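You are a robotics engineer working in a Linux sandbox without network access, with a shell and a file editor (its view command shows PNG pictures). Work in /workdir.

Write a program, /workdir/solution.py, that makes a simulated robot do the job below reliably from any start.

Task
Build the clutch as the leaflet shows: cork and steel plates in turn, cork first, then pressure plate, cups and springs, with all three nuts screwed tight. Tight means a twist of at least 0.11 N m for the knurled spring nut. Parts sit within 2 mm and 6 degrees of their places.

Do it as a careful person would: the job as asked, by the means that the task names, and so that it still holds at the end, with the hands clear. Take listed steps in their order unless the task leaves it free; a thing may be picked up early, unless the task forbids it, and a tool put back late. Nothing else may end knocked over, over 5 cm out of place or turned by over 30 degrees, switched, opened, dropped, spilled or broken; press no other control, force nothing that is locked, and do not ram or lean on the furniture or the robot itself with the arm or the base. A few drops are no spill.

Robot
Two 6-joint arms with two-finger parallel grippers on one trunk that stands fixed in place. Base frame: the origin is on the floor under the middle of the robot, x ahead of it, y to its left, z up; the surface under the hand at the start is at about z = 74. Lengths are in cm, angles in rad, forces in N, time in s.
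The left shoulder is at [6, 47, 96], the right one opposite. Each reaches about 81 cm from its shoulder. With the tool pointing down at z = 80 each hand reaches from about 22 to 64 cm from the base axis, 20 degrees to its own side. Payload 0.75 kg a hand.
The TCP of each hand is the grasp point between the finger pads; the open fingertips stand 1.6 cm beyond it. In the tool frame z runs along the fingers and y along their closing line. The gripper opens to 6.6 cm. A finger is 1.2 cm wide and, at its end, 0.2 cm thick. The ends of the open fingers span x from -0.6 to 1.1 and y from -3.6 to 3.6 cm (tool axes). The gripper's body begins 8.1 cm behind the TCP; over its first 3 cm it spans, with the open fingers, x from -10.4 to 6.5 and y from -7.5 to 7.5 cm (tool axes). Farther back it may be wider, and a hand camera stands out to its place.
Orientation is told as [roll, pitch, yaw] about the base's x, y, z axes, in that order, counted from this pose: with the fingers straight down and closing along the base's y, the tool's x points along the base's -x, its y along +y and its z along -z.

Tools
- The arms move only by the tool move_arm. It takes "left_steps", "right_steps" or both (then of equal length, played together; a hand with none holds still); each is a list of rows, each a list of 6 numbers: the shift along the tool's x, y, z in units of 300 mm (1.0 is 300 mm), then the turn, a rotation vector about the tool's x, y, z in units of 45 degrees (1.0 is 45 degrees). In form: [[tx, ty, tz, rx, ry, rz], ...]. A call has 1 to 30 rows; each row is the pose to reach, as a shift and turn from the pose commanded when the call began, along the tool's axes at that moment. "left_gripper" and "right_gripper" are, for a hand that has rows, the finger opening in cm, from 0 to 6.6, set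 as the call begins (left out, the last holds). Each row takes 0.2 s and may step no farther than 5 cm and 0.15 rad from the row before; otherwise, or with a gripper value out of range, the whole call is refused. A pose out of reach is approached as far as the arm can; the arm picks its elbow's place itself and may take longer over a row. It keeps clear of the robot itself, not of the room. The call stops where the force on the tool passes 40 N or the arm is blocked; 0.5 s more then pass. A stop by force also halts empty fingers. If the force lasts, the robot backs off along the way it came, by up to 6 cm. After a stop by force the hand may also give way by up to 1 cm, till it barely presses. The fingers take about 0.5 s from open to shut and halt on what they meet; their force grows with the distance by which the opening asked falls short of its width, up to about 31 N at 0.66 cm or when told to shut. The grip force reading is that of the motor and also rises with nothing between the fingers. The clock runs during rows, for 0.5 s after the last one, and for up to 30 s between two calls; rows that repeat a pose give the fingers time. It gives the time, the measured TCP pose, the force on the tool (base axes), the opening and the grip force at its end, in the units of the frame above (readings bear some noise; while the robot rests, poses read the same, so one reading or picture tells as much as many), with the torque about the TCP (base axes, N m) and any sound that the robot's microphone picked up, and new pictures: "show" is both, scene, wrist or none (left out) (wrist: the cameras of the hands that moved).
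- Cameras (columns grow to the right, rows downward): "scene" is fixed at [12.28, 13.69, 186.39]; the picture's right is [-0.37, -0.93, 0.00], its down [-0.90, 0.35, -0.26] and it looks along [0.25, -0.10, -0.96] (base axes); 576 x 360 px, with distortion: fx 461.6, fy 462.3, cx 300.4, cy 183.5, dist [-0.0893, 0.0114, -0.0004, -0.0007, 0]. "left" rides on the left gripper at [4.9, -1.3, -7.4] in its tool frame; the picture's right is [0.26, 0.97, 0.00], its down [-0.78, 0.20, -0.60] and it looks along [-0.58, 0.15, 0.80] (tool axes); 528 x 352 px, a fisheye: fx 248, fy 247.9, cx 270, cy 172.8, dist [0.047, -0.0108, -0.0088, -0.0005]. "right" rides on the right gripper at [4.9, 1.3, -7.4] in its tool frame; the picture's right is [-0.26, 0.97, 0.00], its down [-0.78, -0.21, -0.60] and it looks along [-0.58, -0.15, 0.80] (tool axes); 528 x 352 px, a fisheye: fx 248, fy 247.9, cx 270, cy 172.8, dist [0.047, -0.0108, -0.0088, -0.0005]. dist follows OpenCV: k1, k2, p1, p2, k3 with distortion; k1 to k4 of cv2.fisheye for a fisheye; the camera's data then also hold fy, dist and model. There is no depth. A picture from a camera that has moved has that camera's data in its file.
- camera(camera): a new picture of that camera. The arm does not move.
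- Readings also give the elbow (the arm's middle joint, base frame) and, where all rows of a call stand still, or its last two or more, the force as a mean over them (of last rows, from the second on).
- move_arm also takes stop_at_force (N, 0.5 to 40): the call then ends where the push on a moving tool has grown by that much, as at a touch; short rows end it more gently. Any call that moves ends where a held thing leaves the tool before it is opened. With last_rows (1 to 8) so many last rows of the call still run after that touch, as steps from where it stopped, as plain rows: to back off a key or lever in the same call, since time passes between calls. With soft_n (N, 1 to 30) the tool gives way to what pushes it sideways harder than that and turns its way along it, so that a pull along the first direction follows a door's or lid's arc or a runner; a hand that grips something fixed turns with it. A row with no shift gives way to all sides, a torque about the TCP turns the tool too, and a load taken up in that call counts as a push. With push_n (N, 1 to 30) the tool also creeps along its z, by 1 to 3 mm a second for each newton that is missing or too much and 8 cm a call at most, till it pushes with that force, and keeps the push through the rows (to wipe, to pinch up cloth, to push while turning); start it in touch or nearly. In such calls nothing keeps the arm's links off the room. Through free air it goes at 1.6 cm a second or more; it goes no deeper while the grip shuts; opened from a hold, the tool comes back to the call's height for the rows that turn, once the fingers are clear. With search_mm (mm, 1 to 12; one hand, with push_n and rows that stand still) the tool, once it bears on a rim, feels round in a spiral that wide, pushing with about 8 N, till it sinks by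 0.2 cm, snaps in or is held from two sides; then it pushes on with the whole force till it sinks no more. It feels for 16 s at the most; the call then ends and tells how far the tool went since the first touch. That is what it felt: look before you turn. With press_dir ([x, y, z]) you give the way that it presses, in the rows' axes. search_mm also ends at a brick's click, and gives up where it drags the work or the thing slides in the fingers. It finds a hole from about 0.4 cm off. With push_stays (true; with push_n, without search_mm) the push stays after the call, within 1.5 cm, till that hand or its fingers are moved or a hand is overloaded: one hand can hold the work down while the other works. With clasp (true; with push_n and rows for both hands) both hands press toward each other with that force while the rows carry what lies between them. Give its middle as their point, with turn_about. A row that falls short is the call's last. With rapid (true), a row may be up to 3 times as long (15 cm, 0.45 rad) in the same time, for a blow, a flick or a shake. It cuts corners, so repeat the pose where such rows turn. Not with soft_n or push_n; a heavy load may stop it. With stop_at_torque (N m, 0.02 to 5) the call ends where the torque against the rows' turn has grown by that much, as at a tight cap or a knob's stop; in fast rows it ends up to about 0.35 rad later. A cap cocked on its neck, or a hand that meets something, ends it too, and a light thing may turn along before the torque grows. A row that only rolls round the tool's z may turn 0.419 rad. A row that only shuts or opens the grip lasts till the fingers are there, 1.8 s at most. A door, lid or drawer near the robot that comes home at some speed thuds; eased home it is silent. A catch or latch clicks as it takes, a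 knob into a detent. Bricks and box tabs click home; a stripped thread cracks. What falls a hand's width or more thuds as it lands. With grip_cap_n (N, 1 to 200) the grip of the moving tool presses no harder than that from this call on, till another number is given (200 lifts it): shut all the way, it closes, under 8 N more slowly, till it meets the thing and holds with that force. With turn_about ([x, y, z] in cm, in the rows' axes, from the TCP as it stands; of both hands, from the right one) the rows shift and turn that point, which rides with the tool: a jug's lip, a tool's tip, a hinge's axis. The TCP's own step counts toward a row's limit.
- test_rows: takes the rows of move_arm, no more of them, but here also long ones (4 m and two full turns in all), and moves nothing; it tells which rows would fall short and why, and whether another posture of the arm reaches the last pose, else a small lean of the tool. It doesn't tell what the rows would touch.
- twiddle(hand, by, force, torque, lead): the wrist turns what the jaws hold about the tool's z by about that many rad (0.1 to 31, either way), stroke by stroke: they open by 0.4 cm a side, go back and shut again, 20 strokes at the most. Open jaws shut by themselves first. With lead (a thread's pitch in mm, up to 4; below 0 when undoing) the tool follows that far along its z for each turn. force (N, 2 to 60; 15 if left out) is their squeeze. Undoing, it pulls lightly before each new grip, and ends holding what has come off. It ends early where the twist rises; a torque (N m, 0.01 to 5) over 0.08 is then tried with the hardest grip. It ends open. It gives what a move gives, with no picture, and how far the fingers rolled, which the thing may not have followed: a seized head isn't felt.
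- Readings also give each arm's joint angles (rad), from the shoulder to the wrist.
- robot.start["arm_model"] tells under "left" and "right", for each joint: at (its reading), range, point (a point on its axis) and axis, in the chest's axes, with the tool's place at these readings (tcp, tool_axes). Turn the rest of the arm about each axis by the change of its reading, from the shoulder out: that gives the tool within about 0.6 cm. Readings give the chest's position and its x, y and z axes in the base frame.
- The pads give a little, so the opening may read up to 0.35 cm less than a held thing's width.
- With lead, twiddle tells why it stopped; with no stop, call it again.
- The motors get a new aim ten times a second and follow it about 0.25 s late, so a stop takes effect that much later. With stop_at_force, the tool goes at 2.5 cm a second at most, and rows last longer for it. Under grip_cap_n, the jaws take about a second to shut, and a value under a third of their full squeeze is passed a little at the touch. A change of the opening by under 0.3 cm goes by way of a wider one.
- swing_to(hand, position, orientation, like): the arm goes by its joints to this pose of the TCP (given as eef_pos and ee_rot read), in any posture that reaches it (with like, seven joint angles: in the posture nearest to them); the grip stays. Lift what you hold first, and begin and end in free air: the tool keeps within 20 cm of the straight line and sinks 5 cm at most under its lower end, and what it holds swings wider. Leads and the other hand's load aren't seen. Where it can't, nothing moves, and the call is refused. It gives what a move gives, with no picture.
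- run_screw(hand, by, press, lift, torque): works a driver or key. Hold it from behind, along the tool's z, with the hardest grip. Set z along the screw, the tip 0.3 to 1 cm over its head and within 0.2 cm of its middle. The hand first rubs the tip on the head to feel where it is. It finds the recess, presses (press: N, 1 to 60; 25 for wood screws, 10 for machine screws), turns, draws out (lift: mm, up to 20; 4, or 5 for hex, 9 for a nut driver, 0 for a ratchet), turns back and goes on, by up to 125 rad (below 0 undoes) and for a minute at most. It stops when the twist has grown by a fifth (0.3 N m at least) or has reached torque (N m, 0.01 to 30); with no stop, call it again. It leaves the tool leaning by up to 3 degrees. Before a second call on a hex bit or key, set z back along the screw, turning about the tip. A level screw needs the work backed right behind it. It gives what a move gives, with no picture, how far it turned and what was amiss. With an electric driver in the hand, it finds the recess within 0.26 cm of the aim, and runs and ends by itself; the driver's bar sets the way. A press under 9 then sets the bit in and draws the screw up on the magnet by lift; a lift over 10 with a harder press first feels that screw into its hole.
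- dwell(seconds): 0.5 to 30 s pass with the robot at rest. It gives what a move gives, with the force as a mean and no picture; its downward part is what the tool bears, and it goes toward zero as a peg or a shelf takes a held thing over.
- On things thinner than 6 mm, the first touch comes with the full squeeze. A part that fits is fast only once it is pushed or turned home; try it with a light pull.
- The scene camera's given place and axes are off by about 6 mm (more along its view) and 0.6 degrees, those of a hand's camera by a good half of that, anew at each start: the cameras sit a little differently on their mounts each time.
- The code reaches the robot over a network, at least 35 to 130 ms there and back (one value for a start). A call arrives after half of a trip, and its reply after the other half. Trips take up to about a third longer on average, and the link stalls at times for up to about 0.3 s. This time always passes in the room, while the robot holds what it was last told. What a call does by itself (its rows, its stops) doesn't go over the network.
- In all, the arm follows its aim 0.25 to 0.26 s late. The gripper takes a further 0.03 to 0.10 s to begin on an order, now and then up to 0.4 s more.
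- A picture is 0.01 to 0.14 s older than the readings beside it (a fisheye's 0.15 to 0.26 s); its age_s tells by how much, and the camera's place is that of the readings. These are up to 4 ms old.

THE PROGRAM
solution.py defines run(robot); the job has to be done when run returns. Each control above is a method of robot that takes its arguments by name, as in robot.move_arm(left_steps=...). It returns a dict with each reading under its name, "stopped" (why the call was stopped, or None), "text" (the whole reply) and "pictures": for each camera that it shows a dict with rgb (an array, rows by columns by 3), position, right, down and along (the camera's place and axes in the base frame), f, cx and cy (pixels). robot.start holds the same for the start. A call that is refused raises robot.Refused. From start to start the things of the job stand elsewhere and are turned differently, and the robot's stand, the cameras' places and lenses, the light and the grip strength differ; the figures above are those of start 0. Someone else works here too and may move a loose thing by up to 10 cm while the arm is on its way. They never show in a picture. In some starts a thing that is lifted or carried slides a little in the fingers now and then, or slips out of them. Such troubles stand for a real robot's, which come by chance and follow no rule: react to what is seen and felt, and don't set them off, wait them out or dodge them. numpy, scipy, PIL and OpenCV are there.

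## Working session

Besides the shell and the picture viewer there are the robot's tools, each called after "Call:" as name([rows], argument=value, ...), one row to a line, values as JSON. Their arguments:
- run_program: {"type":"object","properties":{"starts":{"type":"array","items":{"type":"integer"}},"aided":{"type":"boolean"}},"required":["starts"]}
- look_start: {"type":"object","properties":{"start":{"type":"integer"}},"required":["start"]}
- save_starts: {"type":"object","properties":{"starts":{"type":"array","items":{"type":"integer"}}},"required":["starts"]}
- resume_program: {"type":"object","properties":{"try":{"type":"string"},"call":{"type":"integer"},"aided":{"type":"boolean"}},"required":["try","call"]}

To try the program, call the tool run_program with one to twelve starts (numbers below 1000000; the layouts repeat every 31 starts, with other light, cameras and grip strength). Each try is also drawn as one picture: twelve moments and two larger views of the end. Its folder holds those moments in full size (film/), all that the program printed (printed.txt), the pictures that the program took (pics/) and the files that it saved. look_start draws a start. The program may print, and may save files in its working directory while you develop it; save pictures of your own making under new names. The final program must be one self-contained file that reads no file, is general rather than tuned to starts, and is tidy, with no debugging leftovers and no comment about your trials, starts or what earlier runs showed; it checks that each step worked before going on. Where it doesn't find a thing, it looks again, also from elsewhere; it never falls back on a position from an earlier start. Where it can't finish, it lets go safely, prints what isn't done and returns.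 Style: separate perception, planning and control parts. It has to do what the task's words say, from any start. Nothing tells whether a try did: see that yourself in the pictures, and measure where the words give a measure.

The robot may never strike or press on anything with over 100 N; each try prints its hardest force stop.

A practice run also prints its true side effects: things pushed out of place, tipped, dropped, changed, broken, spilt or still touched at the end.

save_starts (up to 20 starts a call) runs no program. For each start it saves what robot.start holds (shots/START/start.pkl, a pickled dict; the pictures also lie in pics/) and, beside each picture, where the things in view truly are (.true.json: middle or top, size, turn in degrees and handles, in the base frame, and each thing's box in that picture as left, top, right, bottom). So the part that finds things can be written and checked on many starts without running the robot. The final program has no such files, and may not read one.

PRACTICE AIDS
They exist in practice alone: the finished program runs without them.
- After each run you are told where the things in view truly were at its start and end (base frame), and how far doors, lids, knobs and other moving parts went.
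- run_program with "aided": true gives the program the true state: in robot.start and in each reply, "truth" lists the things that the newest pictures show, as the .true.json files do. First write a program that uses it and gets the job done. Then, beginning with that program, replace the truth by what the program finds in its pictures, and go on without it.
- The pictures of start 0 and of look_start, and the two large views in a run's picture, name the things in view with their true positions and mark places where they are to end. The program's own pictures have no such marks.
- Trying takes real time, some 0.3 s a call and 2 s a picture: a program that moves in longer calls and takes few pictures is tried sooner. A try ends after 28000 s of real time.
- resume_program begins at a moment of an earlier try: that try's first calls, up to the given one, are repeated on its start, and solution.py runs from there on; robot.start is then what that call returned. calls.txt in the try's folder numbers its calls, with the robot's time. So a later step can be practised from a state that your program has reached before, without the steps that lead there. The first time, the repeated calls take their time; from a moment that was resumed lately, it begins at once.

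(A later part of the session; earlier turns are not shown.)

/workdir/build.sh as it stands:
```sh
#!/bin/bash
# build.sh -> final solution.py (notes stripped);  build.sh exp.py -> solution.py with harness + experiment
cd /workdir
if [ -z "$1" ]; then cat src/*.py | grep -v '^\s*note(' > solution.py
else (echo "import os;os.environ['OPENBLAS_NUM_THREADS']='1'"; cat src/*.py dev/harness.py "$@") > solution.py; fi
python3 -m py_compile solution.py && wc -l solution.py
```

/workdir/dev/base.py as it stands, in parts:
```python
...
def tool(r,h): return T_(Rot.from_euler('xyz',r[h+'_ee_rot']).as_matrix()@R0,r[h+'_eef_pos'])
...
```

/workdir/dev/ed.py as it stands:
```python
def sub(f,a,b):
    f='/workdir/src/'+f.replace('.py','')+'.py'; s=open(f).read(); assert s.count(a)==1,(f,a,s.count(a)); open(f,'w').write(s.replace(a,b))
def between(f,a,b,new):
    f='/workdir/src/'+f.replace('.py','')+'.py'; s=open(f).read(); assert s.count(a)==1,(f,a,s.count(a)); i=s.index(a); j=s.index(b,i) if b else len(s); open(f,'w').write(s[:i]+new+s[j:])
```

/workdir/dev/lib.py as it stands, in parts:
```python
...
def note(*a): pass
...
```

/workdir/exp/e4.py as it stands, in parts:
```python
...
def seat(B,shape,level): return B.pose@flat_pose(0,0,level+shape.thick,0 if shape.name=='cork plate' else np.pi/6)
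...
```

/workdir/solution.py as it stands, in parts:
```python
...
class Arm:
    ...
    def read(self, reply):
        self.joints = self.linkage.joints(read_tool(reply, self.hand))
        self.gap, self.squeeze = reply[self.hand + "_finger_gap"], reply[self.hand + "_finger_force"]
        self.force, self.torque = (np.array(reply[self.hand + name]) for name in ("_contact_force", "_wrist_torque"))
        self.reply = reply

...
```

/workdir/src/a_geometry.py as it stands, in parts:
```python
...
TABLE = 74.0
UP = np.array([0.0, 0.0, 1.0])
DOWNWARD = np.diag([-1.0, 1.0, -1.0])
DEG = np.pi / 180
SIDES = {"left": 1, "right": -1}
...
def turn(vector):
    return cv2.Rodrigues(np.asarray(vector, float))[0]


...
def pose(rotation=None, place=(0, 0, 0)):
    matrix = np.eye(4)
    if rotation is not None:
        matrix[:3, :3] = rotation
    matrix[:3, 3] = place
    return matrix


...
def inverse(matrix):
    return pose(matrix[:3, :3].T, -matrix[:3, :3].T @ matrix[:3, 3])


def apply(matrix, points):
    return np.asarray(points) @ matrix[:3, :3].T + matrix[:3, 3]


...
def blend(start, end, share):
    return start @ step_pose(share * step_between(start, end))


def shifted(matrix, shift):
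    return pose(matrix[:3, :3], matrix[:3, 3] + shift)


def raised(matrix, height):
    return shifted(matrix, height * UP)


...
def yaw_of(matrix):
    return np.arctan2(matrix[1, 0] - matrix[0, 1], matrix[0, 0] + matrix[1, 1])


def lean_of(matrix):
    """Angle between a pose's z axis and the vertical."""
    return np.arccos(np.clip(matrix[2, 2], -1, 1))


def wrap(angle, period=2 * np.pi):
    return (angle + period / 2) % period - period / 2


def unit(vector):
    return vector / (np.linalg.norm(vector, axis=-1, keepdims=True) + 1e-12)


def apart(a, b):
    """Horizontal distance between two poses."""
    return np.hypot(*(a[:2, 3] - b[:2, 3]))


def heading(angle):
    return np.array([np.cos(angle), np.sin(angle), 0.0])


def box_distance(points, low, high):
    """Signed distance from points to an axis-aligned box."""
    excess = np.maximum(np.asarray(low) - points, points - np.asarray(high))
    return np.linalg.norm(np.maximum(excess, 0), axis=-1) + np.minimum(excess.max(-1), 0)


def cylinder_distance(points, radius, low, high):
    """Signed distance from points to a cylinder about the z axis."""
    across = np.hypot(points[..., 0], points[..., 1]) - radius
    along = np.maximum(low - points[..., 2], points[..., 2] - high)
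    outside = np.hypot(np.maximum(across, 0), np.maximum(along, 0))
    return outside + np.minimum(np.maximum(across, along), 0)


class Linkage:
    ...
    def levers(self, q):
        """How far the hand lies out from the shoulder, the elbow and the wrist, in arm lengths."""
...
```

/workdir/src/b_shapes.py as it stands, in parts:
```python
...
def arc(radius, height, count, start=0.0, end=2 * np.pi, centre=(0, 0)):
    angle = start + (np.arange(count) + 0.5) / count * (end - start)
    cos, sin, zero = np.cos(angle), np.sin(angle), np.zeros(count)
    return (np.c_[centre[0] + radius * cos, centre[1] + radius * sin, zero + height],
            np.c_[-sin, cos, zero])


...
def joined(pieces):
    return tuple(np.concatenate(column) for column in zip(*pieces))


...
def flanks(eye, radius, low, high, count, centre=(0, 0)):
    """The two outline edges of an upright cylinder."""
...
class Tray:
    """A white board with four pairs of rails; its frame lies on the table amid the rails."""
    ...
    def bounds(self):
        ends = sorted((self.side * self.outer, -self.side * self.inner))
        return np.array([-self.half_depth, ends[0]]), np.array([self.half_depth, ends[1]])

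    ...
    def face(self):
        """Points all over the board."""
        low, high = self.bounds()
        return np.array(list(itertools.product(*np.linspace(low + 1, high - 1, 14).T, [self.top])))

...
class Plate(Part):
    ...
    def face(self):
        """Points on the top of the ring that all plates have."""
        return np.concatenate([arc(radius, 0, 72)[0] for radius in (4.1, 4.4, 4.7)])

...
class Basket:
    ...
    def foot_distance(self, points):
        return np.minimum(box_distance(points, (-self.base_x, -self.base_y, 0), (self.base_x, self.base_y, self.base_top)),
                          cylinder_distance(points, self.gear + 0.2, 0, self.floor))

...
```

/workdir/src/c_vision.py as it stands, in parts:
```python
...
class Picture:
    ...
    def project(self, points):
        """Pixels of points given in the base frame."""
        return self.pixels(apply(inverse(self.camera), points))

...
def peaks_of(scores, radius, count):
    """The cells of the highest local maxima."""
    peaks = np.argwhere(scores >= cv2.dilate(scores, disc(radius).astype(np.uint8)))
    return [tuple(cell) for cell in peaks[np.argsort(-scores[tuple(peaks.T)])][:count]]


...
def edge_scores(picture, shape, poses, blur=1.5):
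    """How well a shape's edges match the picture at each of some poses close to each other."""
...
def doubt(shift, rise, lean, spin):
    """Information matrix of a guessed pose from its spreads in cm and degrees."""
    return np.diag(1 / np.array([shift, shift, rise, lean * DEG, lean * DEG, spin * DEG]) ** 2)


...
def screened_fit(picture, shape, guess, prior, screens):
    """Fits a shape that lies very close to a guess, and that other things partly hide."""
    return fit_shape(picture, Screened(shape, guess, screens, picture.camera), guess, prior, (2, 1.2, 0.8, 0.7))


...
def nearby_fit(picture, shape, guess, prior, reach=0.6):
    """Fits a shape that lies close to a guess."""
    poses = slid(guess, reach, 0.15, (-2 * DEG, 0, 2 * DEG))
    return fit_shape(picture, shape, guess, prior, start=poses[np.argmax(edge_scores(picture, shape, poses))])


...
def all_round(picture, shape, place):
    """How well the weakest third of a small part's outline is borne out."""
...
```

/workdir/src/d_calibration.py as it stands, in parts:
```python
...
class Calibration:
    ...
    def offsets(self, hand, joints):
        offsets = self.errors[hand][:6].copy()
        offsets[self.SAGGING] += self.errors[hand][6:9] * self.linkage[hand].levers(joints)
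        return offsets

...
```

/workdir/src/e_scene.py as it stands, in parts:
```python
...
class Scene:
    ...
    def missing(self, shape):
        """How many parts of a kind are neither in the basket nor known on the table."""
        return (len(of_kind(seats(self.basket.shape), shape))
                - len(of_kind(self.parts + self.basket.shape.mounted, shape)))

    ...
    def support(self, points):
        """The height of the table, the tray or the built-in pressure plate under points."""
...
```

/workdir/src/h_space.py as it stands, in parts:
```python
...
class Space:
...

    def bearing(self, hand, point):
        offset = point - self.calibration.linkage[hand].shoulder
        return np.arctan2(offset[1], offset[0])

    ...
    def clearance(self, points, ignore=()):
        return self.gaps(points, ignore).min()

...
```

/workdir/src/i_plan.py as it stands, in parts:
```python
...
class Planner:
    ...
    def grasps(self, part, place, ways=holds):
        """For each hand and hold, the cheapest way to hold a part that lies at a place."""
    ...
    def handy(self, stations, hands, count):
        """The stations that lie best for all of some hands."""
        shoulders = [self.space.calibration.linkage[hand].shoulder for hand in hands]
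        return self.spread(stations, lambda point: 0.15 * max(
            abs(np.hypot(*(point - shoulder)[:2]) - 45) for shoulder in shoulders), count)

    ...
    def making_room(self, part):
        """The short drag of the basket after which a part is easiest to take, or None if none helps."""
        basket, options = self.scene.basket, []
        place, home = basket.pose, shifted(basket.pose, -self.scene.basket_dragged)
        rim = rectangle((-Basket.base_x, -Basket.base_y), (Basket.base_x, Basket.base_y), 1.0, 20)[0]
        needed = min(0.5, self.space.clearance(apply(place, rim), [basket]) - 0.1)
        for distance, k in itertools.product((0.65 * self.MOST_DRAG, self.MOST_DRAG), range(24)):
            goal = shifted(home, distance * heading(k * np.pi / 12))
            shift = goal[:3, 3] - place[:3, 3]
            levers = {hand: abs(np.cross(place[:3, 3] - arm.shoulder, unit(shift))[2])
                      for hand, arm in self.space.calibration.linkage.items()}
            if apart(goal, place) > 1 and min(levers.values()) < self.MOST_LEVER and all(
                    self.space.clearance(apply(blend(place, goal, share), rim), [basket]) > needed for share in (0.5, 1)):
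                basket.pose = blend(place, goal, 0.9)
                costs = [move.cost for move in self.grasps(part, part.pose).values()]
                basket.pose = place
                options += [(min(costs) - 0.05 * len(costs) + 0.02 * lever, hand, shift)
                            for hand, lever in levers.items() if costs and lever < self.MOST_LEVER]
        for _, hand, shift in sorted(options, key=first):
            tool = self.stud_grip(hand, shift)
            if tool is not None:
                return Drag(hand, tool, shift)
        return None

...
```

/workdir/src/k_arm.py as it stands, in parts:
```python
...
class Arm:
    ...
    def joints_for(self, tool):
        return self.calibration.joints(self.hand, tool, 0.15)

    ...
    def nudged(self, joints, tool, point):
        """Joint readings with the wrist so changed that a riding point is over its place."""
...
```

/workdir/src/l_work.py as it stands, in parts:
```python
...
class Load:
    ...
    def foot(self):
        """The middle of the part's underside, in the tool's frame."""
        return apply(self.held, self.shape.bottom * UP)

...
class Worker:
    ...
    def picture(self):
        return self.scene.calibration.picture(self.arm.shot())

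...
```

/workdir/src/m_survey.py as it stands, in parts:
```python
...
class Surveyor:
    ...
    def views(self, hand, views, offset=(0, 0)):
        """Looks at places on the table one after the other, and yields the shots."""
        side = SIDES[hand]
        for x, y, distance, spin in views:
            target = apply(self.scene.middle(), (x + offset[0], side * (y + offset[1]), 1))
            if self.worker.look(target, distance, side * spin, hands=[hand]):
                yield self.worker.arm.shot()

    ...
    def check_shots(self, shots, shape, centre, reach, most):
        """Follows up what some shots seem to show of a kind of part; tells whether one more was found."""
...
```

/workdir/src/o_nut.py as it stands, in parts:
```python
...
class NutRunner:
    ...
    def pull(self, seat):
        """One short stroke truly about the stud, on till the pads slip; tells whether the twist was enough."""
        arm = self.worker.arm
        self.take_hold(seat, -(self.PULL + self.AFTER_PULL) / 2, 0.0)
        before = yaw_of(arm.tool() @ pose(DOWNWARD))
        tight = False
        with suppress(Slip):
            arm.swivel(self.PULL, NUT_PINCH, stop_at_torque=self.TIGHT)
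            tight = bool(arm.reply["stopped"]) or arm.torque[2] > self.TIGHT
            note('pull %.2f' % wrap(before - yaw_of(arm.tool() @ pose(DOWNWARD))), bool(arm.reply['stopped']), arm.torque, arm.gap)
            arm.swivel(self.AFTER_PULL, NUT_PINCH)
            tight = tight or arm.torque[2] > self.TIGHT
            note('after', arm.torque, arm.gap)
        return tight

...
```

```bash
cd /workdir; ./build.sh; cat > dev/lint.py <<'EOF'
import ast,re,collections
src=open('/workdir/solution.py').read();t=ast.parse(src)
loads=collections.Counter()
for n in ast.walk(t):
    if isinstance(n,ast.Name) and isinstance(n.ctx,ast.Load): loads[n.id]+=1
    if isinstance(n,ast.Attribute) and isinstance(n.ctx,ast.Load): loads[n.attr]+=1
for n in ast.walk(t):
    if isinstance(n,(ast.FunctionDef,ast.ClassDef)) and not loads[n.name] and not n.name.startswith('__'): print('unused def',n.name,n.lineno)
    if isinstance(n,(ast.Module,ast.ClassDef)):
        for s in n.body:
            if isinstance(s,ast.Assign):
                for m in ast.walk(s):
                    if isinstance(m,ast.Name) and isinstance(m.ctx,ast.Store) and not loads[m.id]: print('unused const',m.id,m.lineno)
    if isinstance(n,ast.Attribute) and isinstance(n.ctx,ast.Store) and not loads[n.attr]: print('unused attr',n.attr,n.lineno)
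    if isinstance(n,(ast.Import,ast.ImportFrom)):
        for a in n.names:
            if not loads[(a.asname or a.name).split('.')[0]]: print('unused import',a.name)
    if isinstance(n,ast.FunctionDef):
        L={m.id for m in ast.walk(n) if isinstance(m,ast.Name) and isinstance(m.ctx,ast.Load)}
        for m in ast.walk(n):
            if isinstance(m,ast.Name) and isinstance(m.ctx,ast.Store) and m.id not in L and m.id!='_': print('unused var',n.name,m.id,m.lineno)
        for a in n.args.args:
            if a.arg not in L and a.arg!='self': print('unused arg',n.name,a.arg,n.lineno)
import builtins
defined={n.id for n in ast.walk(t) if isinstance(n,ast.Name) and isinstance(n.ctx,ast.Store)}|{n.name for n in ast.walk(t) if isinstance(n,(ast.FunctionDef,ast.ClassDef,ast.ExceptHandler))}|{n.arg for n in ast.walk(t) if isinstance(n,ast.arg)}|{(a.asname or a.name) for n in ast.walk(t) if isinstance(n,(ast.Import,ast.ImportFrom)) for a in n.names}|set(dir(builtins))
print('undefined',{n.id for n in ast.walk(t) if isinstance(n,ast.Name)}-defined)
W=[len(l) for l in src.split('\n')];print('lines',len(W),'>120:',sum(w>120 for w in W),'max',max(W))
EOF
python3 dev/lint.py; cat src/a_geometry.py
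```

```text
3213 solution.py
unused const hub_ribs 533
unused def run 3207
unused arg edges eye 310
unused arg edges eye 379
unused arg edges eye 405
unused arg edges eye 469
unused arg edges eye 486
unused var pull before 3025
undefined set()
lines 3214 >120: 36 max 135
import itertools
from collections import namedtuple
from contextlib import suppress

import cv2
import numpy as np
from scipy.spatial.transform import Rotation

cv2.setNumThreads(1)

TABLE = 74.0
UP = np.array([0.0, 0.0, 1.0])
DOWNWARD = np.diag([-1.0, 1.0, -1.0])
DEG = np.pi / 180
SIDES = {"left": 1, "right": -1}


class Setback(Exception):
    """A step did not work out, and can be tried again."""


class Slip(Setback):
    """What the fingers held has left them."""


class Impasse(Exception):
    """The job cannot go on."""


def first(option):
    return option[0]


# --------------------------------------------------------------------------
# Geometry: poses are 4 x 4 matrices, lengths are in cm
# --------------------------------------------------------------------------

def turn(vector):
    return cv2.Rodrigues(np.asarray(vector, float))[0]


def turn_vector(rotation):
    return Rotation.from_matrix(rotation).as_rotvec()


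def rot_x(angle):
    c, s = np.cos(angle), np.sin(angle)
    return np.array([[1, 0, 0], [0, c, -s], [0, s, c]])


def rot_y(angle):
    c, s = np.cos(angle), np.sin(angle)
    return np.array([[c, 0, s], [0, 1, 0], [-s, 0, c]])


def rot_z(angle):
    c, s = np.cos(angle), np.sin(angle)
    return np.array([[c, -s, 0], [s, c, 0], [0, 0, 1]])


def pose(rotation=None, place=(0, 0, 0)):
    matrix = np.eye(4)
    if rotation is not None:
        matrix[:3, :3] = rotation
    matrix[:3, 3] = place
    return matrix


def flat_pose(x, y, z, yaw=0.0):
    return pose(rot_z(yaw), (x, y, z))


def inverse(matrix):
    return pose(matrix[:3, :3].T, -matrix[:3, :3].T @ matrix[:3, 3])


def apply(matrix, points):
    return np.asarray(points) @ matrix[:3, :3].T + matrix[:3, 3]


def step_pose(step):
    """The pose of a shift and a rotation vector."""
    return pose(turn(step[3:]), step[:3])


def step_between(start, end):
    """Shift and rotation vector from one pose to another, in the first one's axes."""
    change = inverse(start) @ end
    return np.r_[change[:3, 3], turn_vector(change[:3, :3])]


def blend(start, end, share):
    return start @ step_pose(share * step_between(start, end))


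def shifted(matrix, shift):
    return pose(matrix[:3, :3], matrix[:3, 3] + shift)


def raised(matrix, height):
    return shifted(matrix, height * UP)


def rolled(tool, pivot, angle):
    """A pose turned about a line along its z through a point of its own frame."""
    return tool @ pose(rot_z(angle), pivot - rot_z(angle) @ pivot)


def swivelled(tool, pivot, angle):
    """A pose turned clockwise about the vertical through a point of its own frame."""
    centre = apply(tool, pivot)
    return pose(rot_z(-angle), centre - rot_z(-angle) @ centre) @ tool


def yaw_of(matrix):
    return np.arctan2(matrix[1, 0] - matrix[0, 1], matrix[0, 0] + matrix[1, 1])


def lean_of(matrix):
    """Angle between a pose's z axis and the vertical."""
    return np.arccos(np.clip(matrix[2, 2], -1, 1))


def wrap(angle, period=2 * np.pi):
    return (angle + period / 2) % period - period / 2


def unit(vector):
    return vector / (np.linalg.norm(vector, axis=-1, keepdims=True) + 1e-12)


def apart(a, b):
    """Horizontal distance between two poses."""
    return np.hypot(*(a[:2, 3] - b[:2, 3]))


def heading(angle):
    return np.array([np.cos(angle), np.sin(angle), 0.0])


def box_distance(points, low, high):
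    """Signed distance from points to an axis-aligned box."""
    excess = np.maximum(np.asarray(low) - points, points - np.asarray(high))
    return np.linalg.norm(np.maximum(excess, 0), axis=-1) + np.minimum(excess.max(-1), 0)


def cylinder_distance(points, radius, low, high):
    """Signed distance from points to a cylinder about the z axis."""
    across = np.hypot(points[..., 0], points[..., 1]) - radius
    along = np.maximum(low - points[..., 2], points[..., 2] - high)
    outside = np.hypot(np.maximum(across, 0), np.maximum(along, 0))
    return outside + np.minimum(np.maximum(across, along), 0)


class Linkage:
    """Kinematics of one arm.

    Its joints are heading, shoulder (from upright), elbow (from straight),
    forearm roll, wrist pitch and wrist roll.
    """

    def __init__(self, model, chest):
        points = np.array(model["point"])
        self.shoulder = points[1] + chest
        self.upper = np.linalg.norm(points[3] - points[1])
        self.fore = np.linalg.norm(points[5] - points[3])
        self.hand = np.linalg.norm(model["tcp"] - points[5])

    def forward(self, q):
        upper = rot_z(q[0]) @ rot_y(q[1])
        fore = upper @ rot_y(q[2])
        hand = fore @ rot_z(q[3]) @ rot_y(q[4]) @ rot_z(q[5])
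        reach = self.upper * upper[:, 2] + self.fore * fore[:, 2] + self.hand * hand[:, 2]
        return pose(hand, self.shoulder + reach)

    def axes(self, q):
        """The direction of each joint's axis and a point on it."""
        turns, frame = [], np.eye(3)
        for angle, about in zip(q, (rot_z, rot_y, rot_y, rot_z, rot_y, rot_z)):
            frame = frame @ about(angle)
            turns.append(frame)
        elbow = self.shoulder + self.upper * turns[1][:, 2]
        wrist = elbow + self.fore * turns[2][:, 2]
        return (np.array([frame[:, k] for frame, k in zip(turns, (2, 1, 1, 2, 1, 2))]),
                np.array([self.shoulder, self.shoulder, elbow, wrist, wrist, wrist]))

    def joints(self, tool, least_elbow=0.0):
        """The joints for a pose, or for the nearest one that leaves the elbow so much bent."""
        wrist = tool[:3, 3] - self.hand * tool[:3, 2] - self.shoulder
        cosine = (wrist @ wrist - self.upper ** 2 - self.fore ** 2) / (2 * self.upper * self.fore)
        elbow = np.arccos(np.clip(cosine, -1, np.cos(least_elbow)))
        shoulder = np.arctan2(np.hypot(wrist[0], wrist[1]), wrist[2]) - np.arctan2(
            self.fore * np.sin(elbow), self.upper + self.fore * np.cos(elbow))
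        bearing = np.arctan2(wrist[1], wrist[0])
        hand = (rot_z(bearing) @ rot_y(shoulder + elbow)).T @ tool[:3, :3]
        return np.array([bearing, shoulder, elbow, np.arctan2(hand[1, 2], hand[0, 2]),
                         np.arccos(np.clip(hand[2, 2], -1, 1)),
                         np.arctan2(hand[2, 1], -hand[2, 0])])

    def levers(self, q):
        """How far the hand lies out from the shoulder, the elbow and the wrist, in arm lengths."""
        hand = 0.4 * self.hand * (np.sin(q[1] + q[2]) * np.cos(q[4])
                                  + np.cos(q[1] + q[2]) * np.sin(q[4]) * np.cos(q[3]))
        fore = hand + self.fore * np.sin(q[1] + q[2])
        return np.array([fore + self.upper * np.sin(q[1]), fore, hand]) / (self.upper + self.fore)
```

```bash
cd /workdir; awk 'length>120 && !/^ *note\(/ {print FILENAME":"FNR": "$0}' src/*.py | sed 's#src/##'
```

```text
b_shapes.py:354:         return np.minimum(box_distance(points, (-self.base_x, -self.base_y, 0), (self.base_x, self.base_y, self.base_top)),
b_shapes.py:359:         return np.minimum.reduce([self.foot_distance(points), cylinder_distance(points, self.wall_outer, 0, self.wall_top),
b_shapes.py:441:         points, tangents = joined([arc(radius, height, 28, bearing, bearing + 2 * np.pi) for radius, height in circles] + [
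c_vision.py:326:     other = max((screened_fit(picture, shape, poses[k], prior, screens) for k, _ in peaks_of(scores[:, None], 3, 3)), key=merit)
c_vision.py:368:     rays = apply(inverse(place), plane[:, None] + np.arange(-1.8, 1.81, 0.4)[:, None] * unit(plane - picture.camera[:3, 3])[:, None])
c_vision.py:390:     zones = [sector_shares(bearings).T * ((depth > low) & (depth < high)) for low, high in ((-0.55, -0.02), (0.08, 0.45))]
c_vision.py:412:     arcs = [arc(radius, height + shift, 16, np.arctan2(y, x) - 1.1, np.arctan2(y, x) + 1.1)[0] for shift in (-0.17, 0.17)]
c_vision.py:480:     pixels = picture.project(apply(place, np.array([arc(0.55, height, 24)[0] for height in np.arange(0.6, shape.top, 0.15)])))
c_vision.py:490:     return 0.5 * fit.support + 0.5 * all_round(picture, shape, fit.pose) + 0.3 * (inside - outside) + 0.04 * fit.pose[2, 2]
c_vision.py:495:     starts = [(*best_slid(picture, shape, shifted(rest, foot), 1.8, 0.15), foot[2]) for foot in feet for rest in shape.rests()]
c_vision.py:496:     starts = [start for start in starts if np.abs(support(start[1][:3, 3] + arc(0.4, 0, 6)[0]) - start[2]).min() < 0.1] or starts
e_scene.py:111:         heights = TABLE + Tray.top * np.any([box_distance(apply(inverse(tray.pose), points)[..., :2], *tray.shape.bounds()) < 0
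e_scene.py:170:         spots = np.concatenate([tray.shape.spots() @ tray.pose[:2, :2].T + tray.pose[:2, 3] for tray in self.trays.values()])
e_scene.py:226:         """Of the poses that some pictures gave for a small part, the one that they bear out best; None if only one does."""
e_scene.py:257:             wide = nearby_fit(picture, shape, poses[np.argmax(edge_scores(picture, shape, poses, 2))], doubt(0.3, 0.2, 0.5, 2), 0.3)
e_scene.py:281:             guesses = [raised(seat.pose, rise) for rise in ((-0.9, -0.6, -0.3) if isinstance(shape, Nut) else np.arange(0, 4.1, 0.4))]
h_space.py:71:         return np.minimum(self.gaps(points, [part, basket], 1.0), basket.shape.close_distance(apply(inverse(basket.pose), points)))
h_space.py:77:         """The cost and the pose of a free hand that sees a target, at about this turn of the wrist and slant to its face."""
h_space.py:84:             amiss = abs(np.arccos(np.clip(-facing @ rotation @ sight, -1, 1)) - slant) + 0.3 * min(abs(twist), 1) + 0.05 * back
i_plan.py:57:     return [part.pose @ pose(tilt, pinch - tilt @ pinch) for tilt in (turn(18 * DEG * heading(k * np.pi / 3)) for k in range(6))]
i_plan.py:148:             return raised(place, max(max(basket.hub_top, basket.level) + 0.15 - apply(place, tips)[:, 2].min(), shape.drop))
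i_plan.py:171:         cost += abs(hold.lean) * (2 if isinstance(seat.shape, Plate) else 1) + self.SIDELONG * (abs(hold.lean) > 50 * DEG)
i_plan.py:240:             if len(chosen) < count and all(apart(place, other) > 4 or abs(place[2, 3] - other[2, 3]) > 0.5 for _, other in chosen):
i_plan.py:313:         grasps, shoulders = self.grasps(part, part.pose), [pose(None, arm.shoulder) for arm in self.space.calibration.linkage.values()]
i_plan.py:344:                     self.space.clearance(apply(blend(place, goal, share), rim), [basket]) > needed for share in (0.5, 1)):
i_plan.py:418:                    + 1e-4 * np.linalg.norm(self.scene.basket.pose[:3, 3] - self.space.calibration.linkage[hand].shoulder))
k_arm.py:119:             path.append(self.nudged(self.joints_for(shifted(start, shift)), shifted(tool, shift + radius * heading(k)), point))
k_arm.py:149:         """How far a point that rides with the tool is from where a pose would put it, and the turn about the vertical."""
k_arm.py:160:             axes, pivots = (rows[3:] for rows in self.linkage.axes(joints + self.calibration.offsets(self.hand, joints)))
k_arm.py:168:         joints = self.nudged(self.joints_for(raised(self.tool(), rise)) if abs(rise) > 0.12 else self.joints, tool, point)
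k_arm.py:190:         """Draws the basket along by aiming ever farther beyond it, most of all with the soft first joint; then eases off."""
l_work.py:113:         """Raises a part that was just gripped: out from under the basket's gear first, and over the studs if need be."""
m_survey.py:110:         others = [self.worker.look(place[:3, 3], shape.close_look, spin, slant) for spin, slant in ((1.6, 0.45), (-1.6, 0.1))]
m_survey.py:164:                 if scene.missing(shape) < before or self.check_shots(list(self.views(hand, views, offset)), shape, centre, 32, 5):
n_fit.py:29:         """Takes the held part to a height, and centres it there; unless the basket's place is `known`, it must be seen."""
n_fit.py:125:         point = place[:3, 3] + radius * (heading(bearing) + np.tan(lean_of(place)) * UP) + shape.top * isinstance(shape, Sleeve) * UP
```

```bash
cd /workdir/dev; cp -r ../src /workdir/dev/src_034; grep -n 'hub_ribs' ../src/*.py; for a in b_shapes.py:354,361 b_shapes.py:439,444 c_vision.py:363,370 c_vision.py:409,414; do sed -n "${a#*:}p" ../src/${a%:*}; done; cat rp.py | cut -c1-220; cat harness.py | cut -c1-200
```

```text
../src/b_shapes.py:326:    hub_inner, hub_outer, hub_top, hub_ribs = 3.03, 3.3, 5.95, 3.62
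        return np.minimum(box_distance(points, (-self.base_x, -self.base_y, 0), (self.base_x, self.base_y, self.base_top)),
                          cylinder_distance(points, self.gear + 0.2, 0, self.floor))

    def distance(self, points):
        """A rough distance, for a hand that passes by."""
        return np.minimum.reduce([self.foot_distance(points), cylinder_distance(points, self.wall_outer, 0, self.wall_top),
                                  cylinder_distance(points, self.stud_circle + 0.8, 0, self.stud_top + 0.5)])

        barrels, circles = self.profile()
        bearing = np.arctan2(eye[1], eye[0])
        points, tangents = joined([arc(radius, height, 28, bearing, bearing + 2 * np.pi) for radius, height in circles] + [
            flanks(eye, radius, low + 0.1, high - 0.1, int(6 * (high - low))) for radius, low, high in barrels
            if high - low > 0.4])
        probes = points[:, None] + np.arange(0.35, 1.8, 0.15)[:, None] ** 2 * unit(eye - points)[:, None]
    """The tones in and round a small part's outline, how far outside it each lies, and in which direction."""
    across, along = (rows.ravel() for rows in np.meshgrid(*[np.arange(-2.52, 2.53, 0.18)] * 2))
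    sight = unit(place[:3, 3] - picture.camera[:3, 3])
    axis = unit(np.cross(sight, picture.camera[:3, 0]))
    plane = place[:3, 3] + across[:, None] * axis + along[:, None] * np.cross(sight, axis)
    rays = apply(inverse(place), plane[:, None] + np.arange(-1.8, 1.81, 0.4)[:, None] * unit(plane - picture.camera[:3, 3])[:, None])
    depth = np.min([cylinder_distance(rays, *barrel) for barrel in shape.profile()[0]], axis=(0, 2))
    pixels = picture.project(plane)
def step_across(picture, place, radius, height):
    """How much the lightness of a round body changes across a circle on it."""
    x, y, _ = picture.eye_in(place)
    arcs = [arc(radius, height + shift, 16, np.arctan2(y, x) - 1.1, np.arctan2(y, x) + 1.1)[0] for shift in (-0.17, 0.17)]
    below, above = (tones_of(sample(picture.colour, picture.project(apply(place, points))))[:, 0] for points in arcs)
    return np.abs(above - below).mean()
"""replay a run's own solution.py against its log; pickles the Job at the given call numbers: rp.py RUN n1 n2 ..."""
import sys,os,pickle,types
run=sys.argv[1];marks=sorted(map(int,sys.argv[2:]));D='/workdir/runs/'+run
os.makedirs('/tmp/rp/'+run,exist_ok=True);os.chdir('/tmp/rp/'+run)
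f=open(D+'/log.pkl','rb')
class Refused(Exception): pass
class Done(BaseException): pass
m=types.ModuleType('sol');sys.modules['sol']=m;exec(compile(open(D+'/solution.py').read(),'sol','exec'),m.__dict__)
if os.path.exists(D+'/modes.txt'): m.MODES={m.START:open(D+'/modes.txt').read()}
m.LIMIT=1e9
jobs=[];init=m.Job.__init__
def I(s,r): init(s,r);jobs.append(s)
m.Job.__init__=I
class P(pickle.Pickler):
    def persistent_id(s,o): return 'robot' if isinstance(o,(m.Logged,R)) else None
class R:
    Refused=Refused
    def __init__(s): s.start=pickle.load(f)[2];s.n=0
    def __getattr__(s,name):
        if name.startswith('_'): raise AttributeError(name)
        def call(**kw):
            if s.n in marks:
                P(open('job_%d.pkl'%s.n,'wb')).dump(jobs[0]);print('saved',s.n)
                if s.n==marks[-1]: raise Done
            s.n+=1;n,k,r=pickle.load(f)
            assert n==name and k.keys()==kw.keys(),(s.n,'diverged')
            if isinstance(r,str): raise Refused(r)
            return r
        return call
try: m.run(R())
except Done: pass


# ---- development harness ----
import pickle, time, os, sys, types, glob
np.set_printoptions(suppress=True, linewidth=200, precision=2)
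class Logged:
    def __init__(s, robot, n=0):
        s.r = robot; s.Refused = robot.Refused; s.start = robot.start; s.n = n; s.last = robot.start; s.truth = robot.start.get('truth', [])
        s.f = open('log.pkl', 'wb'); pickle.dump(('start', {}, robot.start), s.f); s.f.flush()
    def __getattr__(s, name):
        if name.startswith('_'): raise AttributeError(name)
        def call(**kw):
            s.n += 1
            try: r = getattr(s.r, name)(**kw)
            except s.Refused as e:
                pickle.dump((name, kw, str(e)), s.f); s.f.flush(); raise
            pickle.dump((name, kw, r), s.f); s.f.flush(); s.last = r
            if r.get('pictures'): s.truth = r.get('truth', [])
            if r.get('stopped'): note('STOPPED', r['stopped'][:150])
            odd = [l for l in r['text'].split('\n') if not l.startswith(('time', 'left_', 'right_', 'chest', 'pictures', 'stopped', 'stops so far', 'left joints allow', 'right joints allow'))]
            if odd: note('TEXT', ' | '.join(odd)[:400])
            return r
        return call
_notes = open('notes.txt', 'w', buffering=1)
_robot = []
def note(*a): print('[%d]' % (_robot[0].n if _robot else 0), *a, file=_notes)
def logged(robot, n=0):
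    _robot[:] = [Logged(robot, n)]; return _robot[0]
def _module():
    m = types.ModuleType(__name__); m.__dict__.update(globals()); sys.modules[__name__] = m
class _P(pickle.Pickler):
    def persistent_id(s, o): return 'robot' if isinstance(o, Logged) else None
class _U(pickle.Unpickler):
    def persistent_load(s, i): return _robot[0]
    def find_class(s, m, n): return globals()[n] if m == __name__ or m == 'solution' else super().find_class(m, n)
def checkpoint(state, tag=''):
    _module()
    with open('state_%d.pkl' % _robot[0].n, 'wb') as f: _P(f).dump((_robot[0].last['time'], state))
    note('checkpoint', tag)
def restore(robot):
    """the newest checkpoint whose time is that of robot.start"""
    start = os.getcwd().split('_start')[-1]
    for p in sorted(glob.glob('/workdir/runs/*_start%s/state_*.pkl' % start), key=os.path.getmtime)[::-1]:
        if p.startswith(os.getcwd()): continue
        logged(robot, int(p.split('_')[-1][:-4])) if not _robot else None
        with open(p, 'rb') as f: t, state = _U(f).load()
        if abs(t - robot.start['time']) < .3:
            _robot[0].n = int(p.split('_')[-1][:-4]); note('restored', p); return state
    raise RuntimeError('no checkpoint at %s' % robot.start['time'])
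def tell(T): return '%s yaw %.1f lean %.1f' % (T[:3, 3].round(2), yaw_of(T) / DEG, lean_of(T) / DEG)
def in_tool(a, b): return np.r_[b[:3, 3] - a[:3, 3], turn_vector(b[:3, :3] @ a[:3, :3].T) / DEG]
def true_near(shape, T):
    c = [t for t in _robot[0].truth if t['name'].endswith(shape.name)]
    if not c: return ''
    t = min(c, key=lambda t: np.linalg.norm(t['centre'] - T[:3, 3])); return 'TRUE', t['centre'], t['yaw'], t['tilt']
```

```bash
cd /workdir; for d in runs/0{26,29,30,31,32,34}_start*; do grep -h '] leaflet' $d/notes.txt | awk '{printf "%.2f ", $NF}'; echo -n '| '; done; echo; cd dev; cat > e44.py <<'EOF'
from ed import *
sub('a_geometry','import itertools\n','''"""Builds a multi-plate clutch: cork and steel plates in turn, then pressure plate, cups, springs and three nuts.

Perception  fits models of the parts, the basket and the trays to the edges in the hand cameras' pictures,
            and learns from these fits how far the arms and cameras are off their readings.
Planning    chooses hand, hold and resting places for each part, and the ways through free air.
Control     leads the soft arms by sight, feels the parts into their seats and turns the nuts till they are tight.
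The job     fills the seats in the leaflet's order, checks each one, and looks and tries again after a setback.
"""

import itertools
''')
sub('b_shapes','hub_inner, hub_outer, hub_top, hub_ribs = 3.03, 3.3, 5.95, 3.62','hub_inner, hub_outer, hub_top = 3.03, 3.3, 5.95')
sub('b_shapes','''        return np.minimum(box_distance(points, (-self.base_x, -self.base_y, 0), (self.base_x, self.base_y, self.base_top)),
                          cylinder_distance(points, self.gear + 0.2, 0, self.floor))
''','''        base = box_distance(points, (-self.base_x, -self.base_y, 0), (self.base_x, self.base_y, self.base_top))
        return np.minimum(base, cylinder_distance(points, self.gear + 0.2, 0, self.floor))
''')
sub('b_shapes','[self.foot_distance(points), cylinder_distance(points, self.wall_outer, 0, self.wall_top),\n','[self.foot_distance(points),\n                                  cylinder_distance(points, self.wall_outer, 0, self.wall_top),\n')
sub('b_shapes','''        points, tangents = joined([arc(radius, height, 28, bearing, bearing + 2 * np.pi) for radius, height in circles] + [
            flanks(eye, radius, low + 0.1, high - 0.1, int(6 * (high - low))) for radius, low, high in barrels
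            if high - low > 0.4])
''','''        rounds = [arc(radius, height, 28, bearing, bearing + 2 * np.pi) for radius, height in circles]
        sides = [flanks(eye, radius, low + 0.1, high - 0.1, int(6 * (high - low)))
                 for radius, low, high in barrels if high - low > 0.4]
        points, tangents = joined(rounds + sides)
''')
sub('c_vision','''    other = max((screened_fit(picture, shape, poses[k], prior, screens) for k, _ in peaks_of(scores[:, None], 3, 3)), key=merit)
''','''    starts = [poses[k] for k, _ in peaks_of(scores[:, None], 3, 3)]
    other = max((screened_fit(picture, shape, start, prior, screens) for start in starts), key=merit)
''')
sub('c_vision','''    rays = apply(inverse(place), plane[:, None] + np.arange(-1.8, 1.81, 0.4)[:, None] * unit(plane - picture.camera[:3, 3])[:, None])
''','''    sights = unit(plane - picture.camera[:3, 3])
    rays = apply(inverse(place), plane[:, None] + np.arange(-1.8, 1.81, 0.4)[:, None] * sights[:, None])
''')
sub('c_vision',"(depth < high)) for low, high in ((-0.55","(depth < high))\n             for low, high in ((-0.55")
sub('c_vision','''    arcs = [arc(radius, height + shift, 16, np.arctan2(y, x) - 1.1, np.arctan2(y, x) + 1.1)[0] for shift in (-0.17, 0.17)]
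''','''    bearing = np.arctan2(y, x)
    arcs = [arc(radius, height + shift, 16, bearing - 1.1, bearing + 1.1)[0] for shift in (-0.17, 0.17)]
''')
sub('c_vision','''    pixels = picture.project(apply(place, np.array([arc(0.55, height, 24)[0] for height in np.arange(0.6, shape.top, 0.15)])))
''','''    coils = np.array([arc(0.55, height, 24)[0] for height in np.arange(0.6, shape.top, 0.15)])
    pixels = picture.project(apply(place, coils))
''')
sub('c_vision','''    return 0.5 * fit.support + 0.5 * all_round(picture, shape, fit.pose) + 0.3 * (inside - outside) + 0.04 * fit.pose[2, 2]
''','''    outline = 0.5 * fit.support + 0.5 * all_round(picture, shape, fit.pose)
    return outline + 0.3 * (inside - outside) + 0.04 * fit.pose[2, 2]
''')
sub('c_vision',"1.8, 0.15), foot[2]) for foot in feet","1.8, 0.15), foot[2])\n              for foot in feet")
sub('c_vision',"[start for start in starts if np.abs(support(","[start for start in starts\n              if np.abs(support(")
sub('e_scene','''        heights = TABLE + Tray.top * np.any([box_distance(apply(inverse(tray.pose), points)[..., :2], *tray.shape.bounds()) < 0
                                             for tray in self.trays.values()], axis=0)
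''','''        over_trays = [box_distance(apply(inverse(tray.pose), points)[..., :2], *tray.shape.bounds()) < 0
                      for tray in self.trays.values()]
        heights = TABLE + Tray.top * np.any(over_trays, axis=0)
''')
sub('e_scene',"+ tray.pose[:2, 3] for tray in self.trays.values()])","+ tray.pose[:2, 3]\n                                for tray in self.trays.values()])")
sub('e_scene',"Of the poses that some pictures gave for a small part, the one that they bear out best; None if only one does.","Of the poses that pictures gave for a small part, the one they bear out best; None if only one does.")
sub('e_scene','''            wide = nearby_fit(picture, shape, poses[np.argmax(edge_scores(picture, shape, poses, 2))], doubt(0.3, 0.2, 0.5, 2), 0.3)
''','''            start = poses[np.argmax(edge_scores(picture, shape, poses, 2))]
            wide = nearby_fit(picture, shape, start, doubt(0.3, 0.2, 0.5, 2), 0.3)
''')
sub('e_scene','''            guesses = [raised(seat.pose, rise) for rise in ((-0.9, -0.6, -0.3) if isinstance(shape, Nut) else np.arange(0, 4.1, 0.4))]
''','''            rises = (-0.9, -0.6, -0.3) if isinstance(shape, Nut) else np.arange(0, 4.1, 0.4)
            guesses = [raised(seat.pose, rise) for rise in rises]
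''')
sub('h_space',"[part, basket], 1.0), basket.shape.close_distance","[part, basket], 1.0),\n                          basket.shape.close_distance")
sub('h_space',"The cost and the pose of a free hand that sees a target, at about this turn of the wrist and slant to its face.","The cost and pose of a free hand that sees a target at about this wrist turn and slant to its face.")
sub('h_space','''            amiss = abs(np.arccos(np.clip(-facing @ rotation @ sight, -1, 1)) - slant) + 0.3 * min(abs(twist), 1) + 0.05 * back
''','''            angle = np.arccos(np.clip(-facing @ rotation @ sight, -1, 1))
            amiss = abs(angle - slant) + 0.3 * min(abs(twist), 1) + 0.05 * back
''')
sub('h_space','''    def bearing(self, hand, point):
        offset = point - self.calibration.linkage[hand].shoulder
''','''    def shoulder(self, hand):
        return self.calibration.linkage[hand].shoulder

    def bearing(self, hand, point):
        offset = point - self.shoulder(hand)
''')
sub('i_plan','''    return [part.pose @ pose(tilt, pinch - tilt @ pinch) for tilt in (turn(18 * DEG * heading(k * np.pi / 3)) for k in range(6))]
''','''    tilts = [turn(18 * DEG * heading(k * np.pi / 3)) for k in range(6)]
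    return [part.pose @ pose(tilt, pinch - tilt @ pinch) for tilt in tilts]
''')
sub('i_plan','''            return raised(place, max(max(basket.hub_top, basket.level) + 0.15 - apply(place, tips)[:, 2].min(), shape.drop))
''','''            lacking = max(basket.hub_top, basket.level) + 0.15 - apply(place, tips)[:, 2].min()
            return raised(place, max(lacking, shape.drop))
''')
sub('i_plan','''(2 if isinstance(seat.shape, Plate) else 1) + self.SIDELONG * (abs''','''(2 if isinstance(seat.shape, Plate) else 1)
        cost += self.SIDELONG * (abs''')
sub('i_plan',"other[2, 3]) > 0.5 for _, other in chosen):","other[2, 3]) > 0.5\n                                           for _, other in chosen):")
sub('i_plan','''        grasps, shoulders = self.grasps(part, part.pose), [pose(None, arm.shoulder) for arm in self.space.calibration.linkage.values()]
''','''        grasps, shoulders = self.grasps(part, part.pose), [pose(None, self.space.shoulder(hand)) for hand in SIDES]
''')
sub('i_plan',"[self.space.calibration.linkage[hand].shoulder for hand in hands]","[self.space.shoulder(hand) for hand in hands]")
sub('i_plan','''            levers = {hand: abs(np.cross(place[:3, 3] - arm.shoulder, unit(shift))[2])
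                      for hand, arm in self.space.calibration.linkage.items()}
            if apart(goal, place) > 1 and min(levers.values()) < self.MOST_LEVER and all(
                    self.space.clearance(apply(blend(place, goal, share), rim), [basket]) > needed for share in (0.5, 1)):
''','''            levers = {hand: abs(np.cross(place[:3, 3] - self.space.shoulder(hand), unit(shift))[2]) for hand in SIDES}
            swept = np.concatenate([apply(blend(place, goal, share), rim) for share in (0.5, 1)])
            if (apart(goal, place) > 1 and min(levers.values()) < self.MOST_LEVER
                    and self.space.clearance(swept, [basket]) > needed):
''')
sub('i_plan',"[:3, 3] - self.space.calibration.linkage[hand].shoulder))","[:3, 3] - self.space.shoulder(hand)))")
sub('k_arm','''            path.append(self.nudged(self.joints_for(shifted(start, shift)), shifted(tool, shift + radius * heading(k)), point))
''','''            goal = shifted(tool, shift + radius * heading(k))
            path.append(self.nudged(self.joints_for(shifted(start, shift)), goal, point))
''')
sub('k_arm',"How far a point that rides with the tool is from where a pose would put it, and the turn about the vertical.","How far a point riding with the tool is from where a pose would put it, and the turn about the vertical.")
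sub('k_arm','''            axes, pivots = (rows[3:] for rows in self.linkage.axes(joints + self.calibration.offsets(self.hand, joints)))
''','''            true = joints + self.calibration.offsets(self.hand, joints)
            axes, pivots = (rows[3:] for rows in self.linkage.axes(true))
''')
sub('k_arm','''        joints = self.nudged(self.joints_for(raised(self.tool(), rise)) if abs(rise) > 0.12 else self.joints, tool, point)
''','''        at_height = self.joints_for(raised(self.tool(), rise)) if abs(rise) > 0.12 else self.joints
        joints = self.nudged(at_height, tool, point)
''')
sub('k_arm',"Draws the basket along by aiming ever farther beyond it, most of all with the soft first joint; then eases off.","Draws the basket along by aiming ever farther beyond it, mostly with the first joint; then eases off.")
sub('l_work',"Raises a part that was just gripped: out from under the basket's gear first, and over the studs if need be.","Raises a part just gripped: out from under the basket's gear first, and over the studs if need be.")
sub('m_survey',"shape.close_look, spin, slant) for spin, slant in ((1.6","shape.close_look, spin, slant)\n                  for spin, slant in ((1.6")
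sub('m_survey','''                if scene.missing(shape) < before or self.check_shots(list(self.views(hand, views, offset)), shape, centre, 32, 5):
''','''                if (scene.missing(shape) < before
                        or self.check_shots(list(self.views(hand, views, offset)), shape, centre, 32, 5)):
''')
sub('n_fit',"Takes the held part to a height, and centres it there; unless the basket's place is `known`, it must be seen.","Centres the held part at a height; unless the basket's place is `known`, the basket must be seen.")
sub('n_fit','''        point = place[:3, 3] + radius * (heading(bearing) + np.tan(lean_of(place)) * UP) + shape.top * isinstance(shape, Sleeve) * UP
''','''        top = place[:3, 3] + shape.top * isinstance(shape, Sleeve) * UP
        point = top + radius * (heading(bearing) + np.tan(lean_of(place)) * UP)
''')
sub('o_nut',"        before = yaw_of(arm.tool() @ pose(DOWNWARD))\n","")
sub('o_nut',"note('pull %.2f' % wrap(before - yaw_of(arm.tool() @ pose(DOWNWARD))), ","note('pull', ")
EOF
python3 e44.py; cd ..; ./build.sh; python3 dev/lint.py
```

```text
| 0.68 | 0.71 | 0.71 | 0.71 | 0.68 | 0.67 | 0.68 | 0.69 | 0.69 | 0.69 | 0.63 | 0.68 | 0.68 | 0.72 | 0.72 | 0.70 | 0.70 | 0.70 | 0.68 | 0.71 | 0.71 | 0.71 | 0.67 | 0.69 | 0.69 | 0.67 | 0.70 | 0.69 | 0.67 | 0.71 | 0.73 | 0.70 | 0.70 | 0.69 | 0.70 | 0.71 | 0.69 | 0.35 0.23 0.38 0.16 | 0.66 | 0.69 | 0.70 | 0.68 | 0.66 | 0.67 | 0.70 | 0.66 | 0.70 | 0.66 | 0.70 | 0.71 | 0.69 | 0.71 | 0.71 | 0.68 | 0.69 | 0.67 | 
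3250 solution.py
unused def run 3244
unused arg edges eye 319
unused arg edges eye 388
unused arg edges eye 414
unused arg edges eye 478
unused arg edges eye 495
undefined set()
lines 3251 >120: 0 max 120grep: runs/026_start*/notes.txt: No such file or directory
```

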